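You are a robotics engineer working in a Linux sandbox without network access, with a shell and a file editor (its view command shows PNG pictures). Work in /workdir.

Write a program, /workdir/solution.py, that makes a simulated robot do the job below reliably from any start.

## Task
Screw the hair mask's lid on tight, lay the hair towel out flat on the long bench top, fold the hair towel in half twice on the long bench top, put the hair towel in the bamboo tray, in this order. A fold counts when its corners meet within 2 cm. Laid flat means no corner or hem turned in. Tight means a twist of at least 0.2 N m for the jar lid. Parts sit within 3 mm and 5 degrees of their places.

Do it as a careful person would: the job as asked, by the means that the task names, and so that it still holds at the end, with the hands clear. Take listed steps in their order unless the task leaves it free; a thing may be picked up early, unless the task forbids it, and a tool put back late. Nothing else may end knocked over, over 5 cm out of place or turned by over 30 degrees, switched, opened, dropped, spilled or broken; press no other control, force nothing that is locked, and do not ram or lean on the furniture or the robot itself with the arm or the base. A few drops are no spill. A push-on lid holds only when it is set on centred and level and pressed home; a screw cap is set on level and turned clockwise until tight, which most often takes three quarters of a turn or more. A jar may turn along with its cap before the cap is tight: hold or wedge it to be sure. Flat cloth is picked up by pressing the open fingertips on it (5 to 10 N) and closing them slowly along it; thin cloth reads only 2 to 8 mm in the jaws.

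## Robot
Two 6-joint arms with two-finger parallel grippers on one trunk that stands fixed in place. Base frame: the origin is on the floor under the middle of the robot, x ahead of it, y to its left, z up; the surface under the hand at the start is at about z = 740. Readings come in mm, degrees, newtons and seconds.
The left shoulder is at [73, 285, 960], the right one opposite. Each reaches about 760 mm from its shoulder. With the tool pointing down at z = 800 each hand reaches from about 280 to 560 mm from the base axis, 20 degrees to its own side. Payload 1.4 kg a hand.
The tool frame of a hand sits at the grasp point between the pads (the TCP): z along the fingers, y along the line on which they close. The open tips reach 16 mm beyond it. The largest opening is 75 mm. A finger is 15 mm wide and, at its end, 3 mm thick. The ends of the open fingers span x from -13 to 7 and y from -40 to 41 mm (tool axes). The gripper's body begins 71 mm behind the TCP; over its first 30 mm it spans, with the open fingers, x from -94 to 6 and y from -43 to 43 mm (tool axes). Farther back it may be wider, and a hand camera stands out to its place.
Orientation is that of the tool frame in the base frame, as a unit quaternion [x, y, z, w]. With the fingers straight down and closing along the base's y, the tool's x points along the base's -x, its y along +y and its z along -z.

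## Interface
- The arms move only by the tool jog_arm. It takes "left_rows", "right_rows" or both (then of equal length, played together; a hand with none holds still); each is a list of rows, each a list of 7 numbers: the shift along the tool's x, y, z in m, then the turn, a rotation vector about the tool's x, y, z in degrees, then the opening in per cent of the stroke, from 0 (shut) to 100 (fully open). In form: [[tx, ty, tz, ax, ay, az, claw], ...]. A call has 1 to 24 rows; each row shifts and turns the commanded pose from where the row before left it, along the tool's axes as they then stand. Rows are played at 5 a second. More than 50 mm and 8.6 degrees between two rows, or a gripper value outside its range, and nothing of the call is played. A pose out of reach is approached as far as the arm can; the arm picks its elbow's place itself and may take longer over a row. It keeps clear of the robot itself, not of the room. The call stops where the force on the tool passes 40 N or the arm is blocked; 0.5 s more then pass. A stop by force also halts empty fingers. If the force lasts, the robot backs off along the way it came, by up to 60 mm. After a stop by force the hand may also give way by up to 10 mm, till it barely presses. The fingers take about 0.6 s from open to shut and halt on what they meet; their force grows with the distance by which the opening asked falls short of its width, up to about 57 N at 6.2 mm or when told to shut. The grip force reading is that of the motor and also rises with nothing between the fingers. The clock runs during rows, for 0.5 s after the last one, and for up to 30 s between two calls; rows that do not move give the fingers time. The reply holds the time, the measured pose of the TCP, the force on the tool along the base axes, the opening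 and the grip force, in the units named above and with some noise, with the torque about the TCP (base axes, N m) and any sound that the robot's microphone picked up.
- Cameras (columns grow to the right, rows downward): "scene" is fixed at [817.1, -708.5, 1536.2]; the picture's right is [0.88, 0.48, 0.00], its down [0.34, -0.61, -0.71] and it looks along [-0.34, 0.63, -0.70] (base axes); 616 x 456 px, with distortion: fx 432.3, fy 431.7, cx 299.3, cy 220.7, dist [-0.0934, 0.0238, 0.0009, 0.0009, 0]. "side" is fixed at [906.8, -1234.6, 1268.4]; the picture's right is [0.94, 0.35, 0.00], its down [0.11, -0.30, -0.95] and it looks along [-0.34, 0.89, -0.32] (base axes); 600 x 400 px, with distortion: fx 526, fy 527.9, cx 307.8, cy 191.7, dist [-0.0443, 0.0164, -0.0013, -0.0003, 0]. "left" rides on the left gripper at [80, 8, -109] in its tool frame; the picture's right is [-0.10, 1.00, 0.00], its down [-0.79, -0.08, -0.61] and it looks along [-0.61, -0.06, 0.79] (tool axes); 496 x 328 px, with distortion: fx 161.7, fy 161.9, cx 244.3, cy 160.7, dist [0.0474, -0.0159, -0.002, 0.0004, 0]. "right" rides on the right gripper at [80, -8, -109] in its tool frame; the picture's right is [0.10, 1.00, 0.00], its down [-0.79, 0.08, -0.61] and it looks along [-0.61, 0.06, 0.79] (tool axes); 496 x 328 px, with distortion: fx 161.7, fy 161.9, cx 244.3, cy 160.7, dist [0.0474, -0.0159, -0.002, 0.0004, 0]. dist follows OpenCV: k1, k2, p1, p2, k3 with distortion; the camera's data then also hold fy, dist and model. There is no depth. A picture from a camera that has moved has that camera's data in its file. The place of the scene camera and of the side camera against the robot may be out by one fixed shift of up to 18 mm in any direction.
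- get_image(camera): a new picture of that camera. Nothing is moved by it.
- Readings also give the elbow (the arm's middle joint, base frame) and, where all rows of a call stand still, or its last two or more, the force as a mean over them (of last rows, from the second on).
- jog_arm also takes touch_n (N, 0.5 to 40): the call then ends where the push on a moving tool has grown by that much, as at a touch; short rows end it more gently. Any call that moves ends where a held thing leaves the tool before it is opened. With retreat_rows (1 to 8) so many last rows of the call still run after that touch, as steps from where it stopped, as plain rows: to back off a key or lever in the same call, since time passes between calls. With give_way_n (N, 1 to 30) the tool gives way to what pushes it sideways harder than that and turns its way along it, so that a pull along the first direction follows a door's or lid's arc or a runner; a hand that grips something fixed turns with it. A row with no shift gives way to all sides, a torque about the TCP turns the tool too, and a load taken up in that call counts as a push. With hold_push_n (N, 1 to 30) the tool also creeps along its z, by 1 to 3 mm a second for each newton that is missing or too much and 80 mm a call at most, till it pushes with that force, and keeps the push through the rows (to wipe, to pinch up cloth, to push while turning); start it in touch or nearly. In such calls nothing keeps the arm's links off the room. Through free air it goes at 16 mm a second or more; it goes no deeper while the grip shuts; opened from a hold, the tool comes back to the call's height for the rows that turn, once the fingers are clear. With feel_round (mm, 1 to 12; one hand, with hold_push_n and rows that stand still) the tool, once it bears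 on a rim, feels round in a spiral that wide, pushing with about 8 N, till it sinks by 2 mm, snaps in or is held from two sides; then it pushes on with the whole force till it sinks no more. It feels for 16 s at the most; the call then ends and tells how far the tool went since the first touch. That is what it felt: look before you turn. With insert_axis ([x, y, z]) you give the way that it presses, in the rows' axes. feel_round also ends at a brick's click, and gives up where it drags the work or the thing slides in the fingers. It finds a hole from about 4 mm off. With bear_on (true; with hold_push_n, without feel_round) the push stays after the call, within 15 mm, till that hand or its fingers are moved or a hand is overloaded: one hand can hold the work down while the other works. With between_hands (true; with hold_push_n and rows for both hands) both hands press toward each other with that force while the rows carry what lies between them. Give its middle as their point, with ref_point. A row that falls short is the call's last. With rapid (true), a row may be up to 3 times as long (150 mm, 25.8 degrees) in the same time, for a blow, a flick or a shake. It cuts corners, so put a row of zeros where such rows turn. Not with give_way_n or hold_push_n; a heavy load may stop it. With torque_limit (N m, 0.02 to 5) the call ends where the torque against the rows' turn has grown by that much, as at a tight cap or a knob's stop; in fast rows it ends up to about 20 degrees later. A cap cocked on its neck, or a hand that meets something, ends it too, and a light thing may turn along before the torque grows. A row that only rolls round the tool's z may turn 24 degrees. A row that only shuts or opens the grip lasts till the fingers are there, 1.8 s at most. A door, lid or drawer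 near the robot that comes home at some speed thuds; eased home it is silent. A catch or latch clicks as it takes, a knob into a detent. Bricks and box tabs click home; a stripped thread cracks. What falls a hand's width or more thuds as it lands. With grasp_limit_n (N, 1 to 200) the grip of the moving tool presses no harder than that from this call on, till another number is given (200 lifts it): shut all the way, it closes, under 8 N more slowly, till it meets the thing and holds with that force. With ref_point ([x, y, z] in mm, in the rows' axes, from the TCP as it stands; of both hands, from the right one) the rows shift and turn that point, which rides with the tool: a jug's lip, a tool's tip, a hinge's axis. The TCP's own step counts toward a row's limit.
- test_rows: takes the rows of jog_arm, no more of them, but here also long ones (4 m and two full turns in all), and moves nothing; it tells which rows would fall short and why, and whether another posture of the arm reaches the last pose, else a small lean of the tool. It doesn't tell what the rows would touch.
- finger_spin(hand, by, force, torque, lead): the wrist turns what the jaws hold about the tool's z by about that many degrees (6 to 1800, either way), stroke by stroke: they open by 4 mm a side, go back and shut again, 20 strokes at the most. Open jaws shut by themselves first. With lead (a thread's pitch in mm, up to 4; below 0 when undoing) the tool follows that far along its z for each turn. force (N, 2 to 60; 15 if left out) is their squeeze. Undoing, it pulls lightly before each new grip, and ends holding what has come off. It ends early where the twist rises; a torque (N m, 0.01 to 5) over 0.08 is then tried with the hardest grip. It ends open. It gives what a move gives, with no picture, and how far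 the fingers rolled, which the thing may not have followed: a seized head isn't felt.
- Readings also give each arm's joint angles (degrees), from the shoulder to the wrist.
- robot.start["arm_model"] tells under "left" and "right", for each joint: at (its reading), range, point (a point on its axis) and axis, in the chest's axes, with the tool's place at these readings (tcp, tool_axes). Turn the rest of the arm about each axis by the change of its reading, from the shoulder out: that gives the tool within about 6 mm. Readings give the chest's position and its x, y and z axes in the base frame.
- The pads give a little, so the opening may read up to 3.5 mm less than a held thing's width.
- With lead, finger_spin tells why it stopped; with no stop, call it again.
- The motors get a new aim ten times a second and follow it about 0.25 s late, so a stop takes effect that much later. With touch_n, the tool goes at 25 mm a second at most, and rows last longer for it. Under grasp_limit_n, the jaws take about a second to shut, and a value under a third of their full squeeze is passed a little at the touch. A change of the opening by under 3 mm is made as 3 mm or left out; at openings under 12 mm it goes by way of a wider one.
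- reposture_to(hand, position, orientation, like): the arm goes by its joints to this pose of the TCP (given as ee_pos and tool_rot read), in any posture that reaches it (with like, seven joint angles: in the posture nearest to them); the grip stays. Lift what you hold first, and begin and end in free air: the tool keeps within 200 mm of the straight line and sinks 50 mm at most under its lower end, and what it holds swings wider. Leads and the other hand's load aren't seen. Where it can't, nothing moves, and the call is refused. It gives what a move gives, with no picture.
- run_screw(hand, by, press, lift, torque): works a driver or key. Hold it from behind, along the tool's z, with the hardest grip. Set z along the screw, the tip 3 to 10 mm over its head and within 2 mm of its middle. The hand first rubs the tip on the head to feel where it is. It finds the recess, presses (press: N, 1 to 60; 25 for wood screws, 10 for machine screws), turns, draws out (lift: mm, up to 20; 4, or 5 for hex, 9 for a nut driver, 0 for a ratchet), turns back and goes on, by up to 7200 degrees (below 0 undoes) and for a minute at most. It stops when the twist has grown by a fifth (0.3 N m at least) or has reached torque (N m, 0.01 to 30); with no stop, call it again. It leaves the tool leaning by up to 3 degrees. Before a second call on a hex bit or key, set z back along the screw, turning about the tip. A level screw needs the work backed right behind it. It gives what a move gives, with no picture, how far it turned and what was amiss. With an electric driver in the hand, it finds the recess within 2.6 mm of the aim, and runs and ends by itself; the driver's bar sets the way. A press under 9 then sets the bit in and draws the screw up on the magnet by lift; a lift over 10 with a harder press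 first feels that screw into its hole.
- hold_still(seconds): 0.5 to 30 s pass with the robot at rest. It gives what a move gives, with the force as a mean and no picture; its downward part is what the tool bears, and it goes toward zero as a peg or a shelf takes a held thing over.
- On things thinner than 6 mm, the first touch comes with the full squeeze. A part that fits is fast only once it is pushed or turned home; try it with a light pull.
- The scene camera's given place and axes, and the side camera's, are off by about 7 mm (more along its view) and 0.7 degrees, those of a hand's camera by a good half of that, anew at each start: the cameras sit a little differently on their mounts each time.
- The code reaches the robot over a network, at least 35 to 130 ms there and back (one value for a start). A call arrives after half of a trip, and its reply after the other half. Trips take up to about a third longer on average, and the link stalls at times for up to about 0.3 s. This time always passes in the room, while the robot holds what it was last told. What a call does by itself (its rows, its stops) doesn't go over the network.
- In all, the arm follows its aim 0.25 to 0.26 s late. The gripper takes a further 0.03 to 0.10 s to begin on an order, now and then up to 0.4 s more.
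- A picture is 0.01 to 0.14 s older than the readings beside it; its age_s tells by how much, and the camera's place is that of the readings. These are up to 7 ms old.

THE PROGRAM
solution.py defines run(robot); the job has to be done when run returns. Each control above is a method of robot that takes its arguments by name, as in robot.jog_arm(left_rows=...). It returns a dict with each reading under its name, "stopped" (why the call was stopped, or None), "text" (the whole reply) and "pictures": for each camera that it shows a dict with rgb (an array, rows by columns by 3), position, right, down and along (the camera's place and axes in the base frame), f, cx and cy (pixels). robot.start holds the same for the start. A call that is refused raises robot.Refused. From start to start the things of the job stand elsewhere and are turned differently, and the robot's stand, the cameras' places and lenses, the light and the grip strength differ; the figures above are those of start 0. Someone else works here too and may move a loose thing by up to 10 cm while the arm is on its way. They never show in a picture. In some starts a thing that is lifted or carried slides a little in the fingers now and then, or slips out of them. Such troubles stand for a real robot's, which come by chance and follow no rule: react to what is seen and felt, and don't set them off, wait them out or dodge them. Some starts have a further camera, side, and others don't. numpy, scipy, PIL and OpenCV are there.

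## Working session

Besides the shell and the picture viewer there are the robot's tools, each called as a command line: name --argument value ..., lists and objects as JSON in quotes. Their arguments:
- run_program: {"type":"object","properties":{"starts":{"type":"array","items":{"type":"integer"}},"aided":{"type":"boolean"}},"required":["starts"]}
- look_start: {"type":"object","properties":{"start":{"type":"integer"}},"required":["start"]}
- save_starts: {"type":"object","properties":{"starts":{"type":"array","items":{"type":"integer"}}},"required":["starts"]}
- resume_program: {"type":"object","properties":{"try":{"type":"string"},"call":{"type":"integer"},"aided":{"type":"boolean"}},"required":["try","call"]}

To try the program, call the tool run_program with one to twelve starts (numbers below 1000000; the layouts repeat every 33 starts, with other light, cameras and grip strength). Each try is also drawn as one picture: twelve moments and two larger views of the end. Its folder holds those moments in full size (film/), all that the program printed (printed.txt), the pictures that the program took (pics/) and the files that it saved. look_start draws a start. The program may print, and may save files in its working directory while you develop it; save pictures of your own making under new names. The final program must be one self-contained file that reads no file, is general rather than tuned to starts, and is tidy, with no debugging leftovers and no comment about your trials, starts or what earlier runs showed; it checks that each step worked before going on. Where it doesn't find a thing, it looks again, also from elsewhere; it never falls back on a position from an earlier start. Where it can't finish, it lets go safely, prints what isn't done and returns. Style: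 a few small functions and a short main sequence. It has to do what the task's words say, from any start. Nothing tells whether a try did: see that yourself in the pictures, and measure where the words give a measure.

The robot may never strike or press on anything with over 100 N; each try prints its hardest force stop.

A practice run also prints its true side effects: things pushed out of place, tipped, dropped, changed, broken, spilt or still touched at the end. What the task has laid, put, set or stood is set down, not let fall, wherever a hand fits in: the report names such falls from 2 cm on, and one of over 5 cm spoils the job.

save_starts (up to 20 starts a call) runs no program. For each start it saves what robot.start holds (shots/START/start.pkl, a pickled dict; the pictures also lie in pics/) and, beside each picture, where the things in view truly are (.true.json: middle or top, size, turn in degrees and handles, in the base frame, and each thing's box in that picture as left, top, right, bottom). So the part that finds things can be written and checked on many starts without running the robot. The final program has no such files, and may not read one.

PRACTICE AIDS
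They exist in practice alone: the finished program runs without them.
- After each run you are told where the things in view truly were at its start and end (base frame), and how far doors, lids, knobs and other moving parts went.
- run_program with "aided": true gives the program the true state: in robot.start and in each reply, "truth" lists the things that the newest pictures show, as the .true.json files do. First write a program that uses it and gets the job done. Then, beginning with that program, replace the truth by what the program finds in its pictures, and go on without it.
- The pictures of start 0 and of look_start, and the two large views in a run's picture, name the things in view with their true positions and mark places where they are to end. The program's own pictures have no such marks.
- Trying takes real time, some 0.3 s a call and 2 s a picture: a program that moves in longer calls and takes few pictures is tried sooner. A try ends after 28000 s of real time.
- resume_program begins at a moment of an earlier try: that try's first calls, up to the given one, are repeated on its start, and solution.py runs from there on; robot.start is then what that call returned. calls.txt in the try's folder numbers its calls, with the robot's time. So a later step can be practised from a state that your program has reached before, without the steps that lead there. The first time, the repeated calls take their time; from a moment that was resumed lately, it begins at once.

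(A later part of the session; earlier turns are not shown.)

```bash
cd /workdir/dev; wc -l src/*.py; cat src/a_core.py
```

```text
  345 src/a_core.py
  344 src/b_sight.py
  130 src/c_room.py
  298 src/d_jar.py
  386 src/e_towel.py
  362 src/f_fold.py
   61 src/g_main.py
 1926 total
"""Screw the hair mask's lid on, lay the towel flat, fold it twice and put it in the tray.

Lengths are in mm and angles in degrees, in the robot's base frame.
"""
import itertools
import re

import cv2
import numpy as np
from scipy.ndimage import map_coordinates
from scipy.optimize import least_squares
from scipy.spatial.transform import Rotation

BENCH_Z = 740.0
UP = np.array([0.0, 0.0, 1.0])


class Trouble(Exception):
    """A step cannot be carried out."""


# ------------------------------------------------------------------ geometry

def turn(axis, degrees):
    """Rotation matrix about the x (0), y (1) or z (2) axis."""
    c, s = np.cos(np.radians(degrees)), np.sin(np.radians(degrees))
    i, j = (axis + 1) % 3, (axis + 2) % 3
    m = np.eye(3)
    m[i, i], m[i, j], m[j, i], m[j, j] = c, -s, s, c
    return m


def rotation(vector):
    return Rotation.from_rotvec(vector, degrees=True).as_matrix()


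def rotation_vector(matrix):
    return Rotation.from_matrix(matrix).as_rotvec(degrees=True)


def norm(v):
    return np.linalg.norm(v, axis=-1)


def unit(v):
    return v / np.maximum(norm(v), 1e-9)[..., None]


def bearing(v):
    return np.degrees(np.arctan2(v[1], v[0]))


def heading(degrees):
    return turn(2, degrees)[:, 0]


def wrap(degrees, period=360):
    return (degrees + period / 2) % period - period / 2


def at(point, height):
    """The point at this height over the bench."""
    return np.array([point[0], point[1], BENCH_Z + height])


def flat(v):
    return np.array([v[0], v[1], 0.0])


# ---------------------------------------------------------------- kinematics

DOWN = np.diag([-1.0, 1.0, -1.0])
SHOULDER, UPPER_ARM, FOREARM, WRIST, ELBOW_BEND = 20.0, 264.0, 252.3, 73.9, 13.76
TOOL = np.array([44.0, 0.0, 166.4])
TIP = np.array([-3.0, 0.0, 16.0])
LOW = np.array([-140, -85, 24, -86, -84, -115])
HIGH = np.array([140, 112, 168, 86, 84, 115])
STIFFNESS = np.array([80, 80, 80, 10, 10, 10])
FRICTION = np.array([0.2, 0.55, 0.35, 0.25, 0.1, 0.33])


def wrist_turn(pitch, side, roll):
    return turn(1, -pitch) @ turn(0, side) @ turn(2, roll) @ DOWN


def chain(base, q):
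    """Places and axes of the six joints, then the fingertips' place and the tool's axes."""
    plane = turn(2, q[0])
    shoulder = base + plane[:, 0] * SHOULDER
    elbow = shoulder + plane @ turn(1, q[1])[:, 2] * UPPER_ARM
    wrist = elbow + plane @ turn(1, q[1] + q[2] - ELBOW_BEND)[:, 2] * FOREARM
    link = plane @ turn(1, q[1] + q[2] + q[3] - 180)
    centre = wrist - link[:, 2] * WRIST
    tool = link @ wrist_turn(0, q[4], q[5])
    places = np.array([base, shoulder, elbow, wrist, centre, centre])
    axes = np.array([UP, plane[:, 1], plane[:, 1], plane[:, 1], link[:, 0], -tool[:, 2]])
    return places, axes, centre + tool @ (TOOL + TIP), tool


def inverse(base, tip, tool):
    """Joint angles that put the fingertips there; beyond the reach the elbow is straight."""
    centre = tip - tool @ (TOOL + TIP) - base
    swing = bearing(centre)
    local = turn(2, -swing) @ tool
    side = np.degrees(np.arcsin(np.clip(local[1, 2], -1, 1)))
    pitch = np.degrees(np.arctan2(local[0, 2], -local[2, 2]))
    roll = bearing(wrist_turn(pitch, side, 0).T @ local @ [1, 0, 0] * [1, -1, 0])
    out = norm(centre[:2]) - SHOULDER - WRIST * np.sin(np.radians(pitch))
    up = centre[2] + WRIST * np.cos(np.radians(pitch))
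    cosine = (out ** 2 + up ** 2 - UPPER_ARM ** 2 - FOREARM ** 2) / (2 * UPPER_ARM * FOREARM)
    bend = np.arccos(np.clip(cosine, -1, 1))
    lean = np.degrees(np.arctan2(out, up)
                      - np.arctan2(FOREARM * np.sin(bend), UPPER_ARM + FOREARM * np.cos(bend)))
    elbow = np.degrees(bend) + ELBOW_BEND
    return np.array([swing, lean, elbow, 180 - pitch - lean - elbow, side, roll])


def leaning(yaw, tilt):
    """The tool pointing down and toward yaw, with both fingertips at one height."""
    return turn(2, yaw) @ turn(1, -tilt) @ DOWN


def yaw_of(tool):
    return bearing(tool[:, 1]) - 90


def tilt_of(tool):
    return np.degrees(np.arccos(np.clip(-tool[2, 2], -1, 1)))


class Arm:
    """One arm. Its poses are those of the point between the fingertips, as they truly are."""

    def __init__(self, name):
        self.name = name
        self.sign = 1 if name == 'left' else -1
        self.base = np.array([60.0, 300.0 * self.sign, 960.0])
        self.offset = np.zeros(6)
        self.grip = 75.0
        self.load = None

    def read(self, reply):
        tool = Rotation.from_quat(reply[self.name + '_tool_rot']).as_matrix()
        self.read_pose = np.array(reply[self.name + '_ee_pos']), tool
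        self.q = inverse(self.base, self.read_pose[0] + tool @ TIP, tool) + self.offset
        self.tip, self.tool = chain(self.base, self.q)[2:]
        self.gap = reply[self.name + '_finger_gap']
        self.force = np.array(reply[self.name + '_contact_force'])
        self.torque = np.array(reply[self.name + '_wrist_torque'])

    def rest(self):
        """Take the measured pose as the commanded one."""
        self.sent, self.aim, self.trim = self.read_pose, self.q, np.zeros(6)

    def goal(self):
        return chain(self.base, self.aim)[2:]

    def leeway(self, q):
        """Degrees to the nearest joint limit."""
        return min((q - self.offset - LOW).min(), (HIGH - q + self.offset).min())

    def reaches(self, tip, tool, margin=2.0):
        return self.leeway(inverse(self.base, tip, tool)) > margin

    def pose(self, tip, pitch=0, roll=0, yaw=None, lift=0, side=0):
        """The pose with the pitch nearest to the one asked that is in reach, also when lifted."""
        for tilt in sorted(range(-20, 130), key=lambda other: abs(other - pitch)):
            tool = self.posed(tip, tilt, side, roll) if yaw is None else leaning(yaw, tilt)
            if self.reaches(tip, tool) and (not lift or self.reaches(tip + lift * UP, tool)):
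                return tip, tool
        raise Trouble('the %s hand cannot reach %s' % (self.name, tip.round()))

    def shifted(self, shift):
        """The aim moved by this much, with the wrist as it is where the reach allows."""
        return self.pose(self.goal()[0] + shift, round(180 - self.aim[1:4].sum()), self.aim[5], side=self.aim[4])

    def posed(self, tip, pitch, side=0.0, roll=0.0):
        """The tool's axes for wrist angles given against the arm's own plane."""
        wrist = wrist_turn(pitch, side, roll)
        way = (tip - self.base)[:2]
        skew = np.clip((wrist @ (TOOL + TIP))[1] / norm(way), -1, 1)
        return turn(2, bearing(way) - np.degrees(np.arcsin(skew))) @ wrist

    def line(self, start, end, shares):
        """Joint angles along the straight line between two postures."""
        tips = [chain(self.base, q)[2] for q in (start, end)]
        wrists = [np.array([180 - q[1:4].sum(), q[4], q[5]]) for q in (start, end)]
        path = []
        for share in shares:
            tip = tips[0] + share * (tips[1] - tips[0])
            wrist = wrists[0] + share * (wrists[1] - wrists[0])
            for extra in range(0, 60, 2):
                q = inverse(self.base, tip, self.posed(tip, *(wrist + [extra, 0, 0])))
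                if self.leeway(q) > min(0, self.leeway(start), self.leeway(end)) - 0.5:
                    break
            else:
                q = start + share * (end - start)
            path.append(q)
        return path

    def pushing(self, q, force):
        """How far the soft joints must be told beyond q to push with this force."""
        places, axes, tip, _ = chain(self.base, q)
        torques = np.cross(axes, (tip - places) / 1000) @ force
        return np.degrees(torques / STIFFNESS)

    def row(self, q, grip):
        """The row that takes the commanded pose to these joint angles."""
        tip, tool = chain(self.base, np.clip(q - self.offset, LOW - 2, HIGH + 2))[2:]
        place, (last_place, last_tool) = tip - tool @ TIP, self.sent
        shift, spin = last_tool.T @ (place - last_place), rotation_vector(last_tool.T @ tool)
        shift, spin = shift / max(1, norm(shift) / 49.5), spin / max(1, norm(spin) / 8.5)
        self.sent = last_place + last_tool @ shift, last_tool @ rotation(spin)
        return [*map(float, shift / 1000), *map(float, spin), float(np.clip(grip / 0.75, 0, 100))]


# -------------------------------------------------------------------- motion

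# After a move this fast (mm/s) the soft arms get two more rows to stop swaying.
BRISK = 120.0


class Body:
    """Both arms, moved together."""

    def __init__(self, robot):
        self.robot = robot
        self.left, self.right = self.arms = Arm('left'), Arm('right')
        self.update(robot.start)
        for arm in self.arms:
            arm.rest()
            arm.grip = arm.gap if arm.gap > 15 else 0.0

    def other(self, arm):
        return self.left if arm is self.right else self.right

    def update(self, reply):
        self.reply = reply
        for arm in self.arms:
            arm.read(reply)

    def play(self, paths, **options):
        """Run lists of (joint angles, opening), one for each arm. True if nothing stopped it."""
        first = setbacks = 0
        while first < len(next(iter(paths.values()))):
            steps = {arm: [(arm.row(*step), arm.sent) for step in path[first:first + 24]]
                     for arm, path in paths.items()}
            self.update(self.robot.jog_arm(**options, **{
                arm.name + '_rows': [row for row, _ in steps[arm]] for arm in paths}))
            why = self.reply['stopped']
            short = dict(re.findall(r'(\w+) hand out of reach[^:]*: row (\d+)', self.reply['text']))
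            if why and 'left the tool' not in why:
                for arm in paths:
                    arm.rest()
                return False
            done = 24
            if why or short:
                # Thin cloth can read as lost while it is held, so the rest is played too.
                done = int(re.search(r'row (\d+)', why).group(1) if why else min(short.values(), key=int))
                setbacks += 1
                for arm in paths:
                    arm.sent = arm.read_pose if why or arm.name in short else steps[arm][done - 1][1]
            if setbacks > 8:
                for arm in paths:
                    arm.rest()
                raise Trouble('the arms cannot follow their way')
            first += max(1, done - bool(why))
        return True

    def allows(self, arm, tip, tool):
        """Whether the arm keeps clear of the robot itself in this pose."""
        tip, tool = chain(arm.base, inverse(arm.base, tip, tool) - arm.offset)[2:]
        place, axes = arm.sent
        row = [*axes.T @ (tip - tool @ TIP - place) / 1000, *rotation_vector(axes.T @ tool), 100]
        return 'would meet' not in self.robot.test_rows(**{arm.name + '_rows': [list(map(float, row))]})['text']

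    def move(self, routes, speed=200.0, smooth=False, push=0.0, spin=37.5, opening=None, rows=1, **options):
        """Take each arm along its route: a pose (tip, tool or None), or a list of poses."""
        legs = {}
        for arm, route in routes.items():
            stops = [arm.aim]
            for tip, tool in route if isinstance(route, list) else [route]:
                tool = chain(arm.base, stops[-1])[3] if tool is None else tool
                stops.append(inverse(arm.base, tip, tool))
                if arm.leeway(stops[-1]) < -3:
                    raise Trouble('the %s hand cannot reach %s' % (arm.name, tip.round()))
            legs[arm] = list(zip(stops, stops[1:]))
        lengths = np.max([[self.rows_needed(arm, *leg, speed, spin) for leg in legs[arm]]
                          for arm in legs], axis=0) + 1e-6
        count = max(rows, int(np.ceil(lengths.sum() * (1.5 if smooth else 1))))
        times = np.arange(1, count + 1) / count
        if smooth:
            times = times ** 2 * (3 - 2 * times)
        progress = np.interp(times * lengths.sum(), np.r_[0, lengths.cumsum()],
                             np.arange(len(lengths) + 1))
        paths = {}
        for arm in legs:
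            paths[arm] = []
            grips = np.linspace(arm.grip, arm.grip if opening is None else opening, count + 1)[1:]
            for along, arm.grip in zip(progress, grips):
                leg = min(int(along), len(lengths) - 1)
                q = arm.line(*legs[arm][leg], [along - leg])[0]
                moving = abs(q - arm.aim) > 0.03
                arm.trim = np.where(moving, FRICTION * np.sign(q - arm.aim), arm.trim)
                arm.aim = q
                paths[arm].append((q + arm.trim + arm.pushing(q, -push * UP), arm.grip))
            if speed >= BRISK and not options:
                paths[arm] += 2 * paths[arm][-1:]
        return self.play(paths, **options)

    @staticmethod
    def rows_needed(arm, start, end, speed, spin):
        poses = [chain(arm.base, q)[2:] for q in arm.line(start, end, np.linspace(0, 1, 5))]
        angle = 4 * max(norm(rotation_vector(a[1].T @ b[1])) for a, b in zip(poses, poses[1:]))
        return 5 * max(norm(poses[-1][0] - poses[0][0]) / speed, angle / spin)

    def settle(self, arms, within=1.5):
        """Creep on against the joints' friction till the readings agree with the aim."""
        for _ in range(4):
            late = [arm for arm in arms if norm(arm.goal()[0] - arm.tip) > within]
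            if not late:
                return
            for arm in late:
                miss = arm.aim - arm.q
                held = arm.trim + miss
                loose = FRICTION * np.sign(miss) * 0.8
                fresh = np.where(held * miss > loose * miss, held, loose)
                arm.trim = np.clip(np.where(abs(miss) > 0.08, fresh, arm.trim), -1.5, 1.5)
            self.play({arm: [(arm.aim + arm.trim, arm.grip)] for arm in late})

    def set_grip(self, openings, rows=1, push=0.0, **options):
        """Open or shut the fingers over so many rows, pushing down with this force."""
        paths = {}
        for arm, opening in openings.items():
            q = arm.aim + arm.trim + arm.pushing(arm.aim, -push * UP)
            paths[arm] = [(q, g) for g in np.linspace(arm.grip, opening, rows + 1)[1:]]
            arm.grip = opening
        return self.play(paths, **options)

    def press(self, arms, force):
        """Bear down with this force, without any other motion."""
        self.set_grip({arm: arm.grip for arm in arms}, 2, force)

    def wait(self, seconds):
        self.update(self.robot.hold_still(seconds=seconds))
```

```bash
cd /workdir/dev; cat src/d_jar.py src/g_main.py
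```

```text
# ------------------------------------------------------------------- the jar

HOVER = 95.0
GRIP_HEIGHTS = {JAR: 16.0, LID: 2.5, CLOSED: 49.0}
CARRY = 28.0
SEATED = 50.5
LID_GRIP = 51.0
HOLD_HEIGHT = 170.0
TIGHT = 0.55


def holds(arm, thing):
    return -3 < arm.gap - thing.width < 2


def round_grasp(room, arm, thing):
    """The tool's axes and the fingertips' height that suit a round thing where it stands."""
    foot, choices = room.places[thing], []
    for turned in range(-100, 101, 10):
        yaw = bearing(foot - arm.base) + turned
        fingers = Shape(foot, yaw).point([[[x, side * y] for x in (-8, 12) for y in (28, 44)] for side in (-1, 1)])
        under = BOARD_HEIGHT * (room.board.outside(fingers).min(1) < 3)
        height = max(under.max() + 2, room.support(foot, thing.width / 2) * (thing is not LID) + GRIP_HEIGHTS[thing])
        try:
            tool = arm.pose(at(foot, height), yaw=yaw, lift=70)[1]
        except Trouble:
            continue
        cost = (abs(turned) / 30 + tilt_of(tool) + max(0, 20 - room.clearance(fingers, thing).min())
                + (thing is LID) * (2 * np.ptp(under) + under.max()))
        choices.append((cost, tool, height))
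    for _, tool, height in sorted(choices, key=lambda choice: choice[0]):
        if foot[0] > 340 or all(room.body.allows(arm, at(foot - [6, 0, 0], up), tool) for up in (height, 50, HOVER)):
            return tool, height
    raise Trouble('the %s is out of reach' % thing.name)


def sight(room, picture, thing):
    """Where the picture shows the thing, near its last place, or None."""
    rough = thing.search([picture], room.places[thing], 140, room.is_open)
    return None if rough is None else thing.measure(picture, at(rough, room.support(rough, thing.width / 2)))


def hover(room, arm, thing):
    """Follow the thing till it shows right under the hand. Returns its place."""
    for _ in range(8):
        tool = round_grasp(room, arm, thing)[0]
        arm.grip = 75
        room.body.move({arm: arm.pose(at(room.places[thing], HOVER), tilt_of(tool), yaw=yaw_of(tool))})
        seen = sight(room, room.look(arm.name), thing)
        log('seen',thing.name,seen,ERR(thing,seen),'tilt %.0f'%tilt_of(tool))
        if seen is None:
            room.take_stock(room.tour(VIEWS), list(room.places))
            continue
        moved, room.places[thing] = norm(flat(seen - room.places[thing])), seen
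        if moved <= 4:
            return seen
    raise Trouble('the %s cannot be made out from above' % thing.name)


def pick_up(room, arm, thing):
    """Grip the thing and lift it a little.

    The arm's load is then the thing, with the height of the fingertips over its foot.
    """
    body = room.body
    for _ in range(4):
        foot = hover(room, arm, thing)
        tool, height = round_grasp(room, arm, thing)
        if body.move({arm: [(at(foot, height + 70), tool), (at(foot, height), tool)]}, speed=120):
            body.settle([arm])
            body.set_grip({arm: 0}, 5)
            REL('gripped',arm,thing)
            body.move({arm: (at(foot, height + CARRY), tool)}, speed=100)
            if holds(arm, thing):
                arm.load = thing, height - (foot[2] - BENCH_Z)
                return
            body.move({arm: (at(foot, height), tool)})
        body.set_grip({arm: 75}, 3)
        body.move({arm: (at(foot, height + 70), tool)})
    raise Trouble('the %s could not be picked up' % thing.name)


def upright(arm, point, height, roll=0):
    return at(point, height), arm.posed(at(point, height), 0, 0, roll)


def carried(arm, point, height):
    """The pose over the point that faces outward and keeps what is held as level as it is."""
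    return arm.pose(at(point, height), tilt_of(arm.goal()[1]))


def let_go(body, arm, point, height):
    """Lower what is held till it rests, and open the fingers."""
    body.move({arm: (at(point, height - 1), None)}, speed=60)
    body.press([arm], 2)
    body.set_grip({arm: 75}, 4)
    arm.load = None


def set_down(room, arm, spot):
    """Carry the load low over the bench and stand it on the spot. False if it was lost on the way."""
    thing, height = arm.load
    start, end = (flat(point - arm.base) for point in (arm.tip, spot))
    between = arm.base + unit(start + end) * (norm(start) + norm(end)) / 2
    room.body.move({arm: [carried(arm, point, height + CARRY) for point in (between, spot)]},
                   speed=150, smooth=True)
    kept = holds(arm, thing)
    if kept:
        let_go(room.body, arm, spot, height)
    room.places[thing], arm.load = spot, None
    REL('set',arm,thing)
    room.body.move({arm: upright(arm, spot, HOVER + 20 * (thing is CLOSED))})
    return kept


def bring(room, arm, thing, spot):
    """Move a round thing to the spot; it may be in the hand already."""
    for _ in range(3):
        if not arm.load:
            pick_up(room, arm, thing)
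        if set_down(room, arm, spot):
            return
    raise Trouble('the %s keeps slipping out of the hand' % thing.name)


def lay_lid_on(room, arm):
    """Steer the held lid by the hand's camera, lay it on the jar and let go. Returns the hand's place."""
    body, aim, height = room.body, room.places[JAR], arm.load[1]
    body.move({arm: (arm.goal()[0] + (HOVER - CARRY) * UP, None)})
    for _ in range(8):
        beyond = 45 * unit(flat(aim - arm.base))
        body.move({arm: carried(arm, aim + beyond, HOVER + height)}, speed=150)
        body.settle([arm], 1.0)
        picture = room.look(arm.name)
        jar, lid = sight(room, picture, JAR), LID.measure(picture, arm.tip - height * UP)
        log('lay: jar',jar,ERR(JAR,jar),'lid',None if lid is None else lid-arm.tip,ERR(LID,lid))
        if not holds(arm, LID):
            raise Trouble('the lid slipped out of the hand')
        if jar is None:
            raise Trouble('the jar is not where it was set down')
        room.places[JAR] = jar
        miss = flat(jar + beyond - (arm.tip if lid is None else lid))
        aim = aim + miss
        if norm(miss) < 2.5:
            break
    body.move({arm: [carried(arm, aim, HOVER + height), carried(arm, aim, JAR.height + 8 + height)]}, speed=100)
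    body.settle([arm], 1.0)
    LJ('over',arm)
    let_go(body, arm, aim, SEATED + height)
    LJ('laid',arm)
    return aim


def align(body, arm, place):
    """Close the jaws on jar and lid together from several sides, till the lid drops onto the neck."""
    for roll in 0, 90, 45, 0:
        body.move({arm: upright(arm, place, 32, roll)}, speed=80)
        body.settle([arm])
        body.set_grip({arm: 50}, 6)
        body.set_grip({arm: 75}, 3)
        LJ('clamp',arm)


def grip_lid(body, arm, place, height, roll):
    """Go round the lid with open jaws and grip it anew. True if the lid is between them."""
    body.set_grip({arm: 75}, 3)
    body.move({arm: upright(arm, place, height, roll)}, speed=80)
    body.settle([arm])
    body.set_grip({arm: 0}, 4)
    LJ('regrip',arm,(body.left.gap,body.left.tip))
    return holds(arm, LID)


def thread_on(body, arm, place):
    """Turn the lid back till it lies level on the neck, then onto the thread. True if it is held."""
    if not grip_lid(body, arm, place, LID_GRIP + 1, 0):
        return False
    LJ('grip',arm)
    body.press([arm], 12)
    body.move({arm: upright(arm, place, LID_GRIP + 1, 95)}, push=5)
    for height, roll in (LID_GRIP, 95), (LID_GRIP - 1, 10):
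        body.press([arm], 12)
        body.move({arm: upright(arm, place, LID_GRIP, -100)}, push=12)
        body.press([arm], 0)
        LJ('turned',arm)
        if not grip_lid(body, arm, place, height, roll):
            return False
    return True


def meeting_place(room, holder, turner):
    """Where one hand can hold the jar from the side while the other turns the lid from above."""
    def leeway(point):
        poses = {holder: (point, holder.posed(point, 90)), turner: upright(turner, point, HOLD_HEIGHT + 38)}
        return min(-25 - room.bench.outside(point),
                   *(arm.leeway(inverse(arm.base, *pose)) for arm, pose in poses.items()))

    wish = at([370, -150], HOLD_HEIGHT)
    points = grid(wish, 100, 10, HOLD_HEIGHT).reshape(-1, 3)
    return max(points, key=lambda point: min(leeway(point), 5) - norm(point - wish) / 40)


def twist_home(body, turner, holder):
    """Turn the lid in strokes till the twist shows that it is tight. True if it got so."""
    place, apart = turner.goal()[0], turner.tip - holder.tip - 1.5 * UP
    for _ in range(8):
        height = place[2] - BENCH_Z
        free = body.move({turner: upright(turner, place, height, -90)}, spin=20, torque_limit=0.3)
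        LJ('stroke %s'%free,turner,body.left.torque*10)
        roll, tight = turner.q[5], False
        while not (free or tight) and roll > -108:
            roll -= 3
            body.move({turner: upright(turner, place, height, roll)}, spin=10)
            LJ('more %.0f'%roll,turner,body.left.torque*10)
            tight = abs(turner.torque[2]) > TIGHT
        body.move({turner: upright(turner, place, height, turner.q[5] + 2 * tight)})
        if tight:
            return True
        body.set_grip({turner: 75}, 3)
        body.settle([holder])
        place = holder.tip + apart
        if not any(grip_lid(body, turner, place, place[2] - BENCH_Z - lower, 10) for lower in (0, 5, 10)):
            raise Trouble('the lid cannot be gripped again')
    return False


def tighten(room, turner, spot):
    """Lift the jar by its lid, hold it with the other hand and turn the lid tight.

    Returns False if the lid came up alone; it is still in the hand then.
    """
    body, holder = room.body, room.body.other(turner)
    point = meeting_place(room, holder, turner)
    level = holder.pose(point, 90)[1]
    before = holder.pose(point - 80 * level[:, 2], 90)
    waiting = holder.pose(at([point[0] - 10, point[1] + 270 * holder.sign], 200), 60)
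    body.move({holder: holder.pose(at([390, 300 * holder.sign], 220), 45)})
    turner.load = CLOSED, GRIP_HEIGHTS[CLOSED]
    body.move({turner: [upright(turner, spot, 80, 10), upright(turner, point, HOLD_HEIGHT + 36, 10)],
               holder: [waiting, before]}, speed=150)
    body.settle([turner])
    LJ('up',turner)
    if not holds(turner, LID):
        raise Trouble('the lid slipped out of the hand')
    body.move({holder: (point + 8 * level[:, 2], level)}, speed=100)
    body.settle([holder])
    body.set_grip({holder: 0}, 5)
    held = holder.gap > 45
    log('holder',holder.gap,holder.tip-holder.goal()[0])
    tight = held and twist_home(body, turner, holder)
    body.set_grip({holder: 75}, 3)
    body.move({holder: [before, waiting]})
    body.move({holder: parked(holder), turner: upright(turner, spot, HOVER)})
    if not held:
        turner.load = LID, GRIP_HEIGHTS[LID]
    elif not tight:
        raise Trouble('the lid does not get tight')
    return tight


def fetch_lid(room, arm):
    """Stand the jar on a free spot and pick up the lid, from the bare bench so that it is held level."""
    bring(room, arm, JAR, room.free_spot(arm, [380, -130], JAR, 100, 300))
    pick_up(room, arm, LID)
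    if room.board.outside(room.places[LID]) < LID.width / 2 + 5:
        arm.load = LID, arm.load[1] + 2
        bring(room, arm, LID, room.free_spot(arm, room.places[LID], LID, 95))
        pick_up(room, arm, LID)


def close_jar(room, again):
    """Lay the lid on the jar, unless it is there from an earlier go, and screw it tight. The jar stays in the hand."""
    body, arm = room.body, room.body.right
    if again:
        room.take_stock(room.tour(VIEWS), [JAR, LID], [CLOSED])
    body.move({body.left: parked(body.left), arm: arm.pose(at([400, -300], 170))})
    if LID in room.places:
        fetch_lid(room, arm)
    for _ in range(3):
        place = at(lay_lid_on(room, arm) if arm.load else hover(room, arm, CLOSED), 0)
        room.places = {JAR: place}
        align(body, arm, place)
        if not thread_on(body, arm, place):
            raise Trouble('the lid fell off the jar')
        if tighten(room, arm, place):
            room.places = {CLOSED: place}
            return
    raise Trouble('the lid does not take to the thread')


def stow_jar(room, again):
    """Stand the closed jar where the towel will not touch it."""
    arm = room.body.right
    if again:
        room.take_stock(room.tour(VIEWS), [CLOSED])
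    bring(room, arm, CLOSED, room.free_spot(arm, [180, -600], CLOSED, 55))


# ------------------------------------------------------------------- the job

def tidy_towel(room, again):
    """Lay the towel flat, fold it twice and put it in the tray."""
    room.find_towel()
    room.site, room.slack = find_site(room), 2 * again
    sheet = lay_flat(room, folded=again > 0)
    log('FLAT',G['S'].n)
    side = np.sign((room.tray.centre - sheet.centre) @ sheet.axes[:, 1])
    strip = fold_lengthwise(room, sheet)
    log('FOLD1',G['S'].n)
    packet = square_up(room, fold_across(room, strip, side), side)
    log('FOLD2',G['S'].n)
    put_in_tray(room, packet, side)
    log('TRAY',G['S'].n)


def withdraw(room):
    """Set down whatever the hands hold, let go and take the hands away."""
    body = room.body
    for arm in body.arms:
        arm.rest()
    for arm in sorted(body.arms, key=lambda arm: bool(arm.load or has_cloth(arm))):
        if arm.load and holds(arm, arm.load[0]):
            set_down(room, arm, room.free_spot(arm, arm.tip, arm.load[0]))
        elif room.site and has_cloth(arm) and not has_cloth(body.other(arm)):
            spot = room.site.point([-60, 170 * arm.sign])
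            body.move({arm: [arm.shifted(60 * UP), arm.pose(at(spot, 250), 10), arm.pose(at(spot, 30), 10)]})
        elif has_cloth(arm):
            body.move({arm: arm.pose(at(arm.tip, 30), 10) for arm in body.arms}, speed=100)
        arm.load = None
        body.set_grip({arm: 75}, 3)
        body.move({arm: [arm.shifted(70 * UP), parked(arm)]})


def attempt(room, step, tries):
    """Do a step. After any trouble let go, and begin the step anew."""
    for again in range(tries):
        try:
            return step(room, again)
        except (Trouble, room.robot.Refused) as trouble:
            log('TROUBLE',G['S'].n,trouble); TW('   ')
            withdraw(room)
            if again == tries - 1:
                raise


def run(robot):
    room = Room(robot)
    undone = ['the lid is not screwed on tight', 'the towel is not laid flat, folded twice and put in the tray']
    try:
        room.survey()
        attempt(room, close_jar, 3)
        undone.pop(0)
        attempt(room, stow_jar, 2)
        attempt(room, tidy_towel, 6)
        room.body.move({arm: parked(arm) for arm in room.body.arms})
    except (Trouble, robot.Refused) as trouble:
        print('Stopped, as %s: %s.' % (trouble, '; '.join(undone)))
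```

```bash
cd /workdir/dev; cat src/f_fold.py
```

```text
# ----------------------------------------------------------------- the folds

INSET = 13.0
FLAP = 43.0
LEAN = 15
GRIP_DEPTH = 52.0
FEED = 0
STRIP_WIDTH = 131.0
PACKET = np.array([156.0, 244.0])


def leaned(arm, point, tool, toward, least=0):
    """The pose with the fingers swung toward this side by the least angle that the arm reaches."""
    for lean in range(least, least + 76, 2):
        swung = rotation(lean * np.cross(toward, UP)) @ tool
        if arm.reaches(point, swung):
            return point, swung
    raise Trouble('the %s hand cannot reach %s' % (arm.name, point.round()))


def towel_end(room, arm, box, side):
    """The near edge, the far edge and the hem at one end of the box, in its axes, as the hand sees them."""
    folded = box.size[0] < 0.75 * WIDTH
    patch = Patch(room, [room.look(arm.name)], box.point([0, side * box.size[1] / 2]), 220, 8 if folded else 4)
    across, along = ((patch.points - box.centre) @ box.axes * [1, side]).T
    if len(along) < 300:
        raise Trouble('the towel is not where it was laid')
    near, far = np.percentile(across[along > np.percentile(along, 99.5) - 40], [0.3, 99.7])
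    lines = np.linspace(far - 50 if folded else near, far, 11)[1:-1]
    hem = np.median([along[abs(across - line) < 3].max(initial=0) for line in lines])
    if folded:
        far = across[abs(along - hem + 15) < 10].max(initial=far - 20)
    return near, far, side * hem


def jaws_lengthwise(arm, box):
    """The tilt and the yaw for a pinch at the middle of the hand's short hem, with the jaws along that hem."""
    point = box.point([0, arm.sign * (LENGTH / 2 - INSET)])
    choices = [(least_tilt(arm, point, yaw), yaw) for yaw in (box.yaw - 90, box.yaw + 90)]
    return min(choices, key=lambda choice: choice[0] + abs(wrap(choice[1] - bearing(point - arm.base))) / 10)


def draw_nearer(room, box):
    """Pull the flat towel toward the robot, if the middles of its short hems are hard to reach."""
    body = room.body
    for way in range(0, 71, 5):
        nearer = Shape(box.point([-way, 0]), box.yaw, box.size)
        if max(jaws_lengthwise(arm, nearer)[0] for arm in body.arms) <= 20:
            break
    if not way:
        return box
    log('draw nearer',way)
    hem, shift = Shape(box.point([-WIDTH / 2, 0]), box.yaw), -(way + 12) * box.axes[:, 0]
    if take_hem(room, hem, -1):
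        carry(body, {arm: [arm.shifted(share * shift + 12 * UP) for share in (0.3, 1)] for arm in body.arms}, 60)
    release(body, {arm: -inward(arm, hem) for arm in body.arms}, JAWS)
    TW('drawn')
    return Shape(box.centre + shift, box.yaw, box.size)


def strip_place(room, box):
    """Where the towel is to lie after its first fold: near, and with room for a hand at either end."""
    def cost(strip):
        total = norm(strip.centre - box.point([-55, 0])) + 2 * abs(strip.yaw - box.yaw) + 6 * room.crowding(strip)
        for arm in room.body.arms:
            end = strip.point([-WIDTH / 4, arm.sign * LENGTH / 2])
            total += 4 * max(345 - end[0], 0) + 3 * max(norm(flat(end - arm.base)) - 440, 0)
        return total

    return min((Shape(box.point([x, y]), box.yaw + turned, (WIDTH / 2, LENGTH))
                for x in range(-105, 41, 10) for y in range(-60, 61, 10) for turned in range(-15, 16, 5)), key=cost)


def pinch_middle(room, arm, box):
    """Pinch the middle of the hand's short hem, so that the camera shows as much cloth on either side."""
    def excess():
        near, far, _ = towel_end(room, arm, box, arm.sign)
        log('   edges %.0f %.0f'%(near,far))
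        return near + far - 2 * (arm.tip - box.centre) @ box.axes[:, 0]

    body, yaw, still = room.body, jaws_lengthwise(arm, box)[1], np.zeros(3)
    near, far, hem = towel_end(room, arm, box, arm.sign)
    log('  first',arm.name,'%.0f %.0f hem %.0f'%(near,far,hem))
    if far - near < WIDTH - 16:
        raise Trouble('a hem of the towel is turned in')
    across, inset, bias = (near + far) / 2 + 4, INSET, 4.0
    for attempt in range(8):
        place = {arm: (box.point([across, hem - arm.sign * inset]), yaw, still)}
        touch(body, place, 40)
        miss = excess() / 2 + bias
        log('  touch',arm.name,'miss %.1f'%miss)
        across += np.clip(miss, -10, 10)
        if abs(miss) > 2.5 + attempt / 2:
            body.move({arm: arm.shifted(20 * UP)})
            continue
        if gather(body, place):
            skew = excess()
            log('  after',arm.name,'skew %.0f'%skew); LOC(box,'tried')
            if abs(skew + 2) < 11 + attempt:
                return
            across, bias = across + skew / 6, bias + skew / 6
        else:
            inset += 5
        release(body, {arm: still}, 60)
    raise Trouble('the towel could not be pinched at its middle')


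def check_strip(room, strip):
    """Look at both ends of the strip. Returns where it lies, if it is no wider than a neat fold."""
    body, corners = room.body, []
    body.move({arm: view(arm, strip.point([0, arm.sign * (LENGTH / 2 - 30)]), 150) for arm in body.arms})
    for arm in body.arms:
        near, far, hem = towel_end(room, arm, strip, arm.sign)
        log('  strip end',arm.name,'%.0f %.0f hem %.0f width %.0f'%(near,far,hem,far-near))
        if not -12 < far - near - STRIP_WIDTH < 11 + room.slack:
            LOC(strip,'the first fold'); PAIRS(strip)
            raise Trouble('the corners do not meet after the first fold')
        corners.append(strip.point([far - WIDTH / 4, hem]))
    LOC(strip,'the first fold'); PAIRS(strip)
    return Shape(np.mean(corners, 0), bearing(corners[0] - corners[1]) - 90, strip.size)


def check_packet(room, picture, expected, when):
    """The rectangle of the towel folded twice, if its layers lie on one another."""
    box, dent = outline(room, [picture], expected)
    log('CHECK',when,box.size,'dent %.0f'%dent,'at',(box.centre-expected.centre)@expected.axes,'%.1f'%(box.yaw-expected.yaw)); LOC(expected,when); PAIRS(box)
    if dent > 35 or any(box.size > PACKET + room.slack) or any(box.size < PACKET - 40):
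        raise Trouble('the corners do not meet ' + when)
    return box


def fold_lengthwise(room, box):
    """Lift the towel by its midline and lay it down so that both halves trail. Returns the strip."""
    body, strip = room.body, strip_place(room, box)
    box = draw_nearer(room, box)
    body.move({arm: over(arm, (box.point([0, arm.sign * (LENGTH / 2 - INSET)]), jaws_lengthwise(arm, box)[1], 0), 40)
               for arm in body.arms}, opening=40)
    for arm in body.arms:
        pinch_middle(room, arm, box)
    LOC(box,'pinched')
    half = (body.left.tip - body.right.tip) @ box.axes[:, 1] / 2 + 3
    start = Shape((body.left.tip + body.right.tip) / 2, box.yaw)
    crease = Shape(strip.point([-WIDTH / 4, 0]), strip.yaw)
    tools = {arm: turn(2, -box.yaw) @ arm.goal()[1] for arm in body.arms}

    def routes(*stops):
        return {arm: [leaned(arm, at(line.point([x, half * arm.sign]), height), turn(2, line.yaw) @ tools[arm],
                             line.axes[:, 0], lean) for line, x, height, lean in stops] for arm in body.arms}

    carry(body, routes((start, 0, 50, 0), (start, 20, 150, 15), (crease, 210, 150, 25)))
    LOC(box,'up')
    body.move(routes((crease, 200, 132, 25), (crease, 100, 100, 40)), speed=100)
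    body.move(routes((crease, 60, 70, 45), (crease, 20, 25, 45), (crease, 0, 16, 45)), speed=100)
    body.settle(body.arms)
    LOC(box,'over')
    body.set_grip({arm: 22 for arm in body.arms}, 4)
    body.move({arm: leaned(arm, arm.goal()[0] - 55 * arm.goal()[1][:, 2], arm.goal()[1], -strip.axes[:, 0])
               for arm in body.arms}, speed=100)
    return check_strip(room, strip)


def tipped(box, tilt, lean):
    """The tool with its jaws along the box, and its top leaning toward the box's left end."""
    return rotation(-lean * box.axes[:, 0]) @ leaning(box.yaw, tilt)


def tipped_pose(arm, point, box, least, lean):
    """The tipped hand at this point, with the least tilt or as much more as the reach needs."""
    for tilt in range(least, 61):
        if arm.reaches(point, tipped(box, tilt, lean)):
            return point, tipped(box, tilt, lean)
    raise Trouble('the %s hand cannot reach %s' % (arm.name, point.round()))


def sweep(arm, box, side, pin, least, thickness, most):
    """Poses for jaws that close with one finger on the pin, atop the layers, and the other on the bench beyond."""
    for tilt in range(least, 46):
        poses = []
        for gap, height in (arm.grip, 45), (arm.grip, 24), (arm.grip, 0), (50, 0), (32, 0), (18, 0), (thickness + 4, 0):
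            tool = tipped(box, tilt, side * min(np.degrees(np.arcsin((thickness + 1.5) / gap)), most))
            poses.append((FEED * side * (arm.grip - gap) / (arm.grip - thickness - 4) * box.axes[:, 1] + at(pin, thickness + height + 8 * np.sin(np.radians(tilt))) + side * gap / 2 * tool[:, 1], tool))
        if all(arm.reaches(*pose) for pose in poses):
            return poses, tilt
    raise Trouble('the %s hand cannot reach the towel' % arm.name)


def straddle(room, arm, box, side, least, depth, thickness, most, out=None):
    """Grip all the layers at one end of the box: one finger pins them while the other sweeps their hems up.

    The grip is near the corners, or midway across. Returns the hand's tilt and its distance from the far edge.
    """
    body, outward = room.body, side * box.axes[:, 1]
    end = box.point([out - WIDTH / 4 if out else box.size[0] / 2 - GRIP_DEPTH, side * box.size[1] / 2])
    arm.grip = min(depth + 18, 75)
    for _ in range(4):
        tilt = sweep(arm, box, side, end - depth * outward, least, thickness, most)[1]
        body.move({arm: arm.pose(at(end - 10 * outward - 35 * box.axes[:, 0], 75), tilt, yaw=box.yaw)})
        near, far, hem = towel_end(room, arm, box, side)
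        last, end = end, box.point([near + out if out else far - GRIP_DEPTH, hem])
        log('  end',arm.name,'%.0f %.0f hem %.0f'%(near,far,hem))
        if norm(end - last) < 25:
            break
    poses, tilt = sweep(arm, box, side, end - depth * outward, least, thickness, most)
    body.move({arm: poses[:2]}, speed=120)
    body.settle([arm], 2.0)
    body.move({arm: poses[2]}, speed=25)
    LOC(box,'touch')
    body.press([arm], 6)
    LOC(box,'down')
    for pose, opening in zip(poses[3:], (50, 32, 18, thickness + 8)):
        body.move({arm: pose}, push=6, opening=opening, rows=4)
    body.set_grip({arm: 0}, 3, 5)
    LOC(box,'straddled')
    return tilt, far - (arm.tip - box.centre) @ box.axes[:, 0]


def fold_plan(room, strip, side):
    """The hand for the second fold, its tilt, and how far it first drags the strip to get the other end in reach."""
    def place(along, height):
        return at(strip.point([WIDTH / 4 - GRIP_DEPTH, side * along]), height)

    carrier, plans = room.nearest(room.tray.centre), []
    for arm, drag in itertools.product(room.body.arms, range(0, 161, 20)):
        stops = (-185, 5, -LEAN), (-185 - drag, 45, 0), (200 - drag, 22, LEAN)
        tilt = next((tilt for tilt in range(41) if all(
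            arm.reaches(place(along, height), tipped(strip, tilt, side * lean)) for along, height, lean in stops)), np.inf)
        plans.append((tilt + least_tilt(carrier, place(190 - drag, 0), strip.yaw) + drag / 20, arm, tilt, drag))
    cost, *plan = min(plans, key=lambda plan: plan[0])
    if cost == np.inf:
        raise Trouble('no hand reaches both ends of the towel')
    return plan


def fold_across(room, strip, side):
    """Carry one end of the strip over onto the end on this side. Returns the packet."""
    body, along = room.body, side * strip.axes[:, 1]
    arm, tilt, drag = fold_plan(room, strip, side)
    body.move({body.other(arm): parked(body.other(arm))})
    tilt, inside = straddle(room, arm, strip, -side, tilt, 42, 5, LEAN)
    log('  plan',arm.name,'tilt',tilt,'drag',drag,'inside %.0f'%inside)
    strip = Shape(strip.centre - drag * along, strip.yaw, strip.size)

    def route(goal, *stops):
        return {arm: [tipped_pose(arm, at(goal - short * along, height), strip, tilt, side * lean)
                      for short, height, lean in stops]}

    goal = arm.goal()[0] + (2 * (LENGTH / 2 - FLAP) - drag) * along
    carry(body, route(goal, (360 - drag, 25, -LEAN), (364, 45, -10), (316, 95, 0), (190, 150, 0), (140, 135, 10)))
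    for stops in [(70, 95, LEAN)], [(18, 45, LEAN), (0, 22, LEAN)]:
        near, far, hem = towel_end(room, arm, strip, side)
        log('  dest %.0f %.0f hem %.0f'%(near,far,hem)); LOC(strip,'up')
        goal = strip.point([far - inside + 3, hem - side * FLAP])
        carry(body, route(goal, *stops), 90)
    body.settle([arm])
    LOC(strip,'over')
    body.set_grip({arm: 50}, 4)
    body.move(route(goal, (-5, 45, LEAN), (-20, 75, LEAN)), speed=80)
    expected = Shape(strip.point([far - WIDTH / 4, hem - side * LENGTH / 4]), strip.yaw, (WIDTH / 2, LENGTH / 2))
    body.move({arm: view(arm, expected.centre, 200)})
    return check_packet(room, room.look(arm.name), expected, 'after the second fold')


# ---------------------------------------------------------------- the packet

# The hand's way (along the packet from its middle, height) as it lays the hanging packet down and lets go.
LAYING = (-124, 235), (-124, 187), (-69, 160), (1, 95), (41, 36), (56, 20), (69, 20), (83, 20), (83, 110)


def lift_packet(room, arm, packet, side, out=74):
    """Grip all four layers at the open end and lift till the packet hangs.

    Returns the tool's axes as they would be with the open end toward x.
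    """
    outward = side * packet.axes[:, 1]
    straddle(room, arm, packet, side, 0, 62, 10, 30, out)
    start, tool = arm.goal()
    carry(room.body, {arm: [leaned(arm, at(start - back * outward, height), tool, unit(flat(start - arm.base)))
                            for back, height in ((2, 30), (16, 120), (36, 235))]})
    LOC(packet,'up')
    return turn(2, -bearing(outward)) @ tool


def laying_way(arm, tool, place, side, toward):
    """The poses that lay the hanging packet on the place, and how far the hand must swing to reach them."""
    outward, poses = side * place.axes[:, 1], []
    for along, height in LAYING:
        point, held = at(place.centre + along * outward, height), turn(2, bearing(outward)) @ tool
        roll = wrap(yaw_of(held) - bearing(point - arm.base))
        try:
            poses.append(leaned(arm, point, turn(2, np.clip(roll, -105, 105) - roll) @ held, toward))
        except Trouble:
            return None, np.inf
    return poses, max(norm(rotation_vector(pose[1] @ held.T)) for pose in poses[1:-1])


def best_way(choices):
    """Of (cost, place, poses), the poses and the place that cost least."""
    cost, place, poses = min(choices, key=lambda choice: choice[0])
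    if cost == np.inf:
        raise Trouble('the place for the towel is out of reach')
    return poses, place


def bench_way(room, arm, tool, packet, side):
    """The way to lay the packet on the bench again, near its old place."""
    choices = []
    for x, y in itertools.product(range(-75, 1, 25), range(-60, 91, 30)):
        place = Shape(packet.point([x, side * y]), packet.yaw, (WIDTH / 2, LENGTH / 2))
        poses, swing = laying_way(arm, tool, place, side, unit(flat(place.point([0, -124 * side]) - arm.base)))
        cramped = room.crowding(place) + max(370 - place.point([0, side * LENGTH / 4])[0], 0)
        choices.append((swing + norm([x, y]) / 20 + 2 * cramped, place, poses))
    return best_way(choices)


def tray_way(room, arm, tool, side):
    """The way to lay the packet in the tray, with its open end away from the arm."""
    tray, choices = room.tray, []
    axis = bearing(tray.centre - arm.base) + wrap(tray.yaw - bearing(tray.centre - arm.base), 180)
    for turned, shift in itertools.product(range(-12, 13, 4), range(-20, 21, 10)):
        place = Shape(tray.centre + shift * heading(axis), axis + turned - 90 * side, (WIDTH / 2, LENGTH / 2))
        poses, swing = laying_way(arm, tool, place, side, heading(axis + turned))
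        cramped = max(240 - norm(flat(place.point([0, -124 * side]) - arm.base)), 0)
        choices.append((abs(turned) + abs(shift) / 3 + cramped + swing / 2, place, poses))
    return best_way(choices)


def lay_packet(room, arm, poses, place):
    """Draw the hanging packet down, let go and take a picture of it."""
    body = room.body
    carry(body, {arm: poses[:-3]}, 100)
    body.settle([arm])
    LOC(place,'over')
    body.move({arm: poses[-3]}, 60, opening=40, rows=8)
    body.move({arm: poses[-2]}, 60, opening=70, rows=3)
    body.move({arm: [poses[-1], view(arm, place.centre, 200)]}, speed=120)
    return room.look(arm.name)


def square_up(room, packet, side):
    """The outer layer of a fold falls short. Hanging the packet and laying it down again evens its layers."""
    body, arm = room.body, room.nearest(room.tray.centre)
    body.move({body.other(arm): parked(body.other(arm))})
    poses, place = bench_way(room, arm, lift_packet(room, arm, packet, side), packet, side)
    log('  bench way',(place.centre-packet.centre)@packet.axes,[round(tilt_of(t)) for p,t in poses])
    return check_packet(room, lay_packet(room, arm, poses, place), place, 'on the bench')


def put_in_tray(room, packet, side):
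    """Lift the packet by its open end and lay it in the tray."""
    body, arm = room.body, room.nearest(room.tray.centre)
    body.move({arm: view(arm, room.tray.centre, 220)})
    room.follow_tray(room.look(arm.name))
    tool = lift_packet(room, arm, packet, side)
    carry(body, {arm: tray_way(room, arm, tool, side)[0][0]})
    room.follow_tray(room.look(arm.name))
    poses, place = tray_way(room, arm, tool, side)
    picture = lay_packet(room, arm, poses, place)
    room.follow_tray(picture)
    if room.tray.outside(check_packet(room, picture, place, 'in the tray').outline(8)[0]).max() > 0:
        raise Trouble('the towel hangs over the rim of the tray')
```

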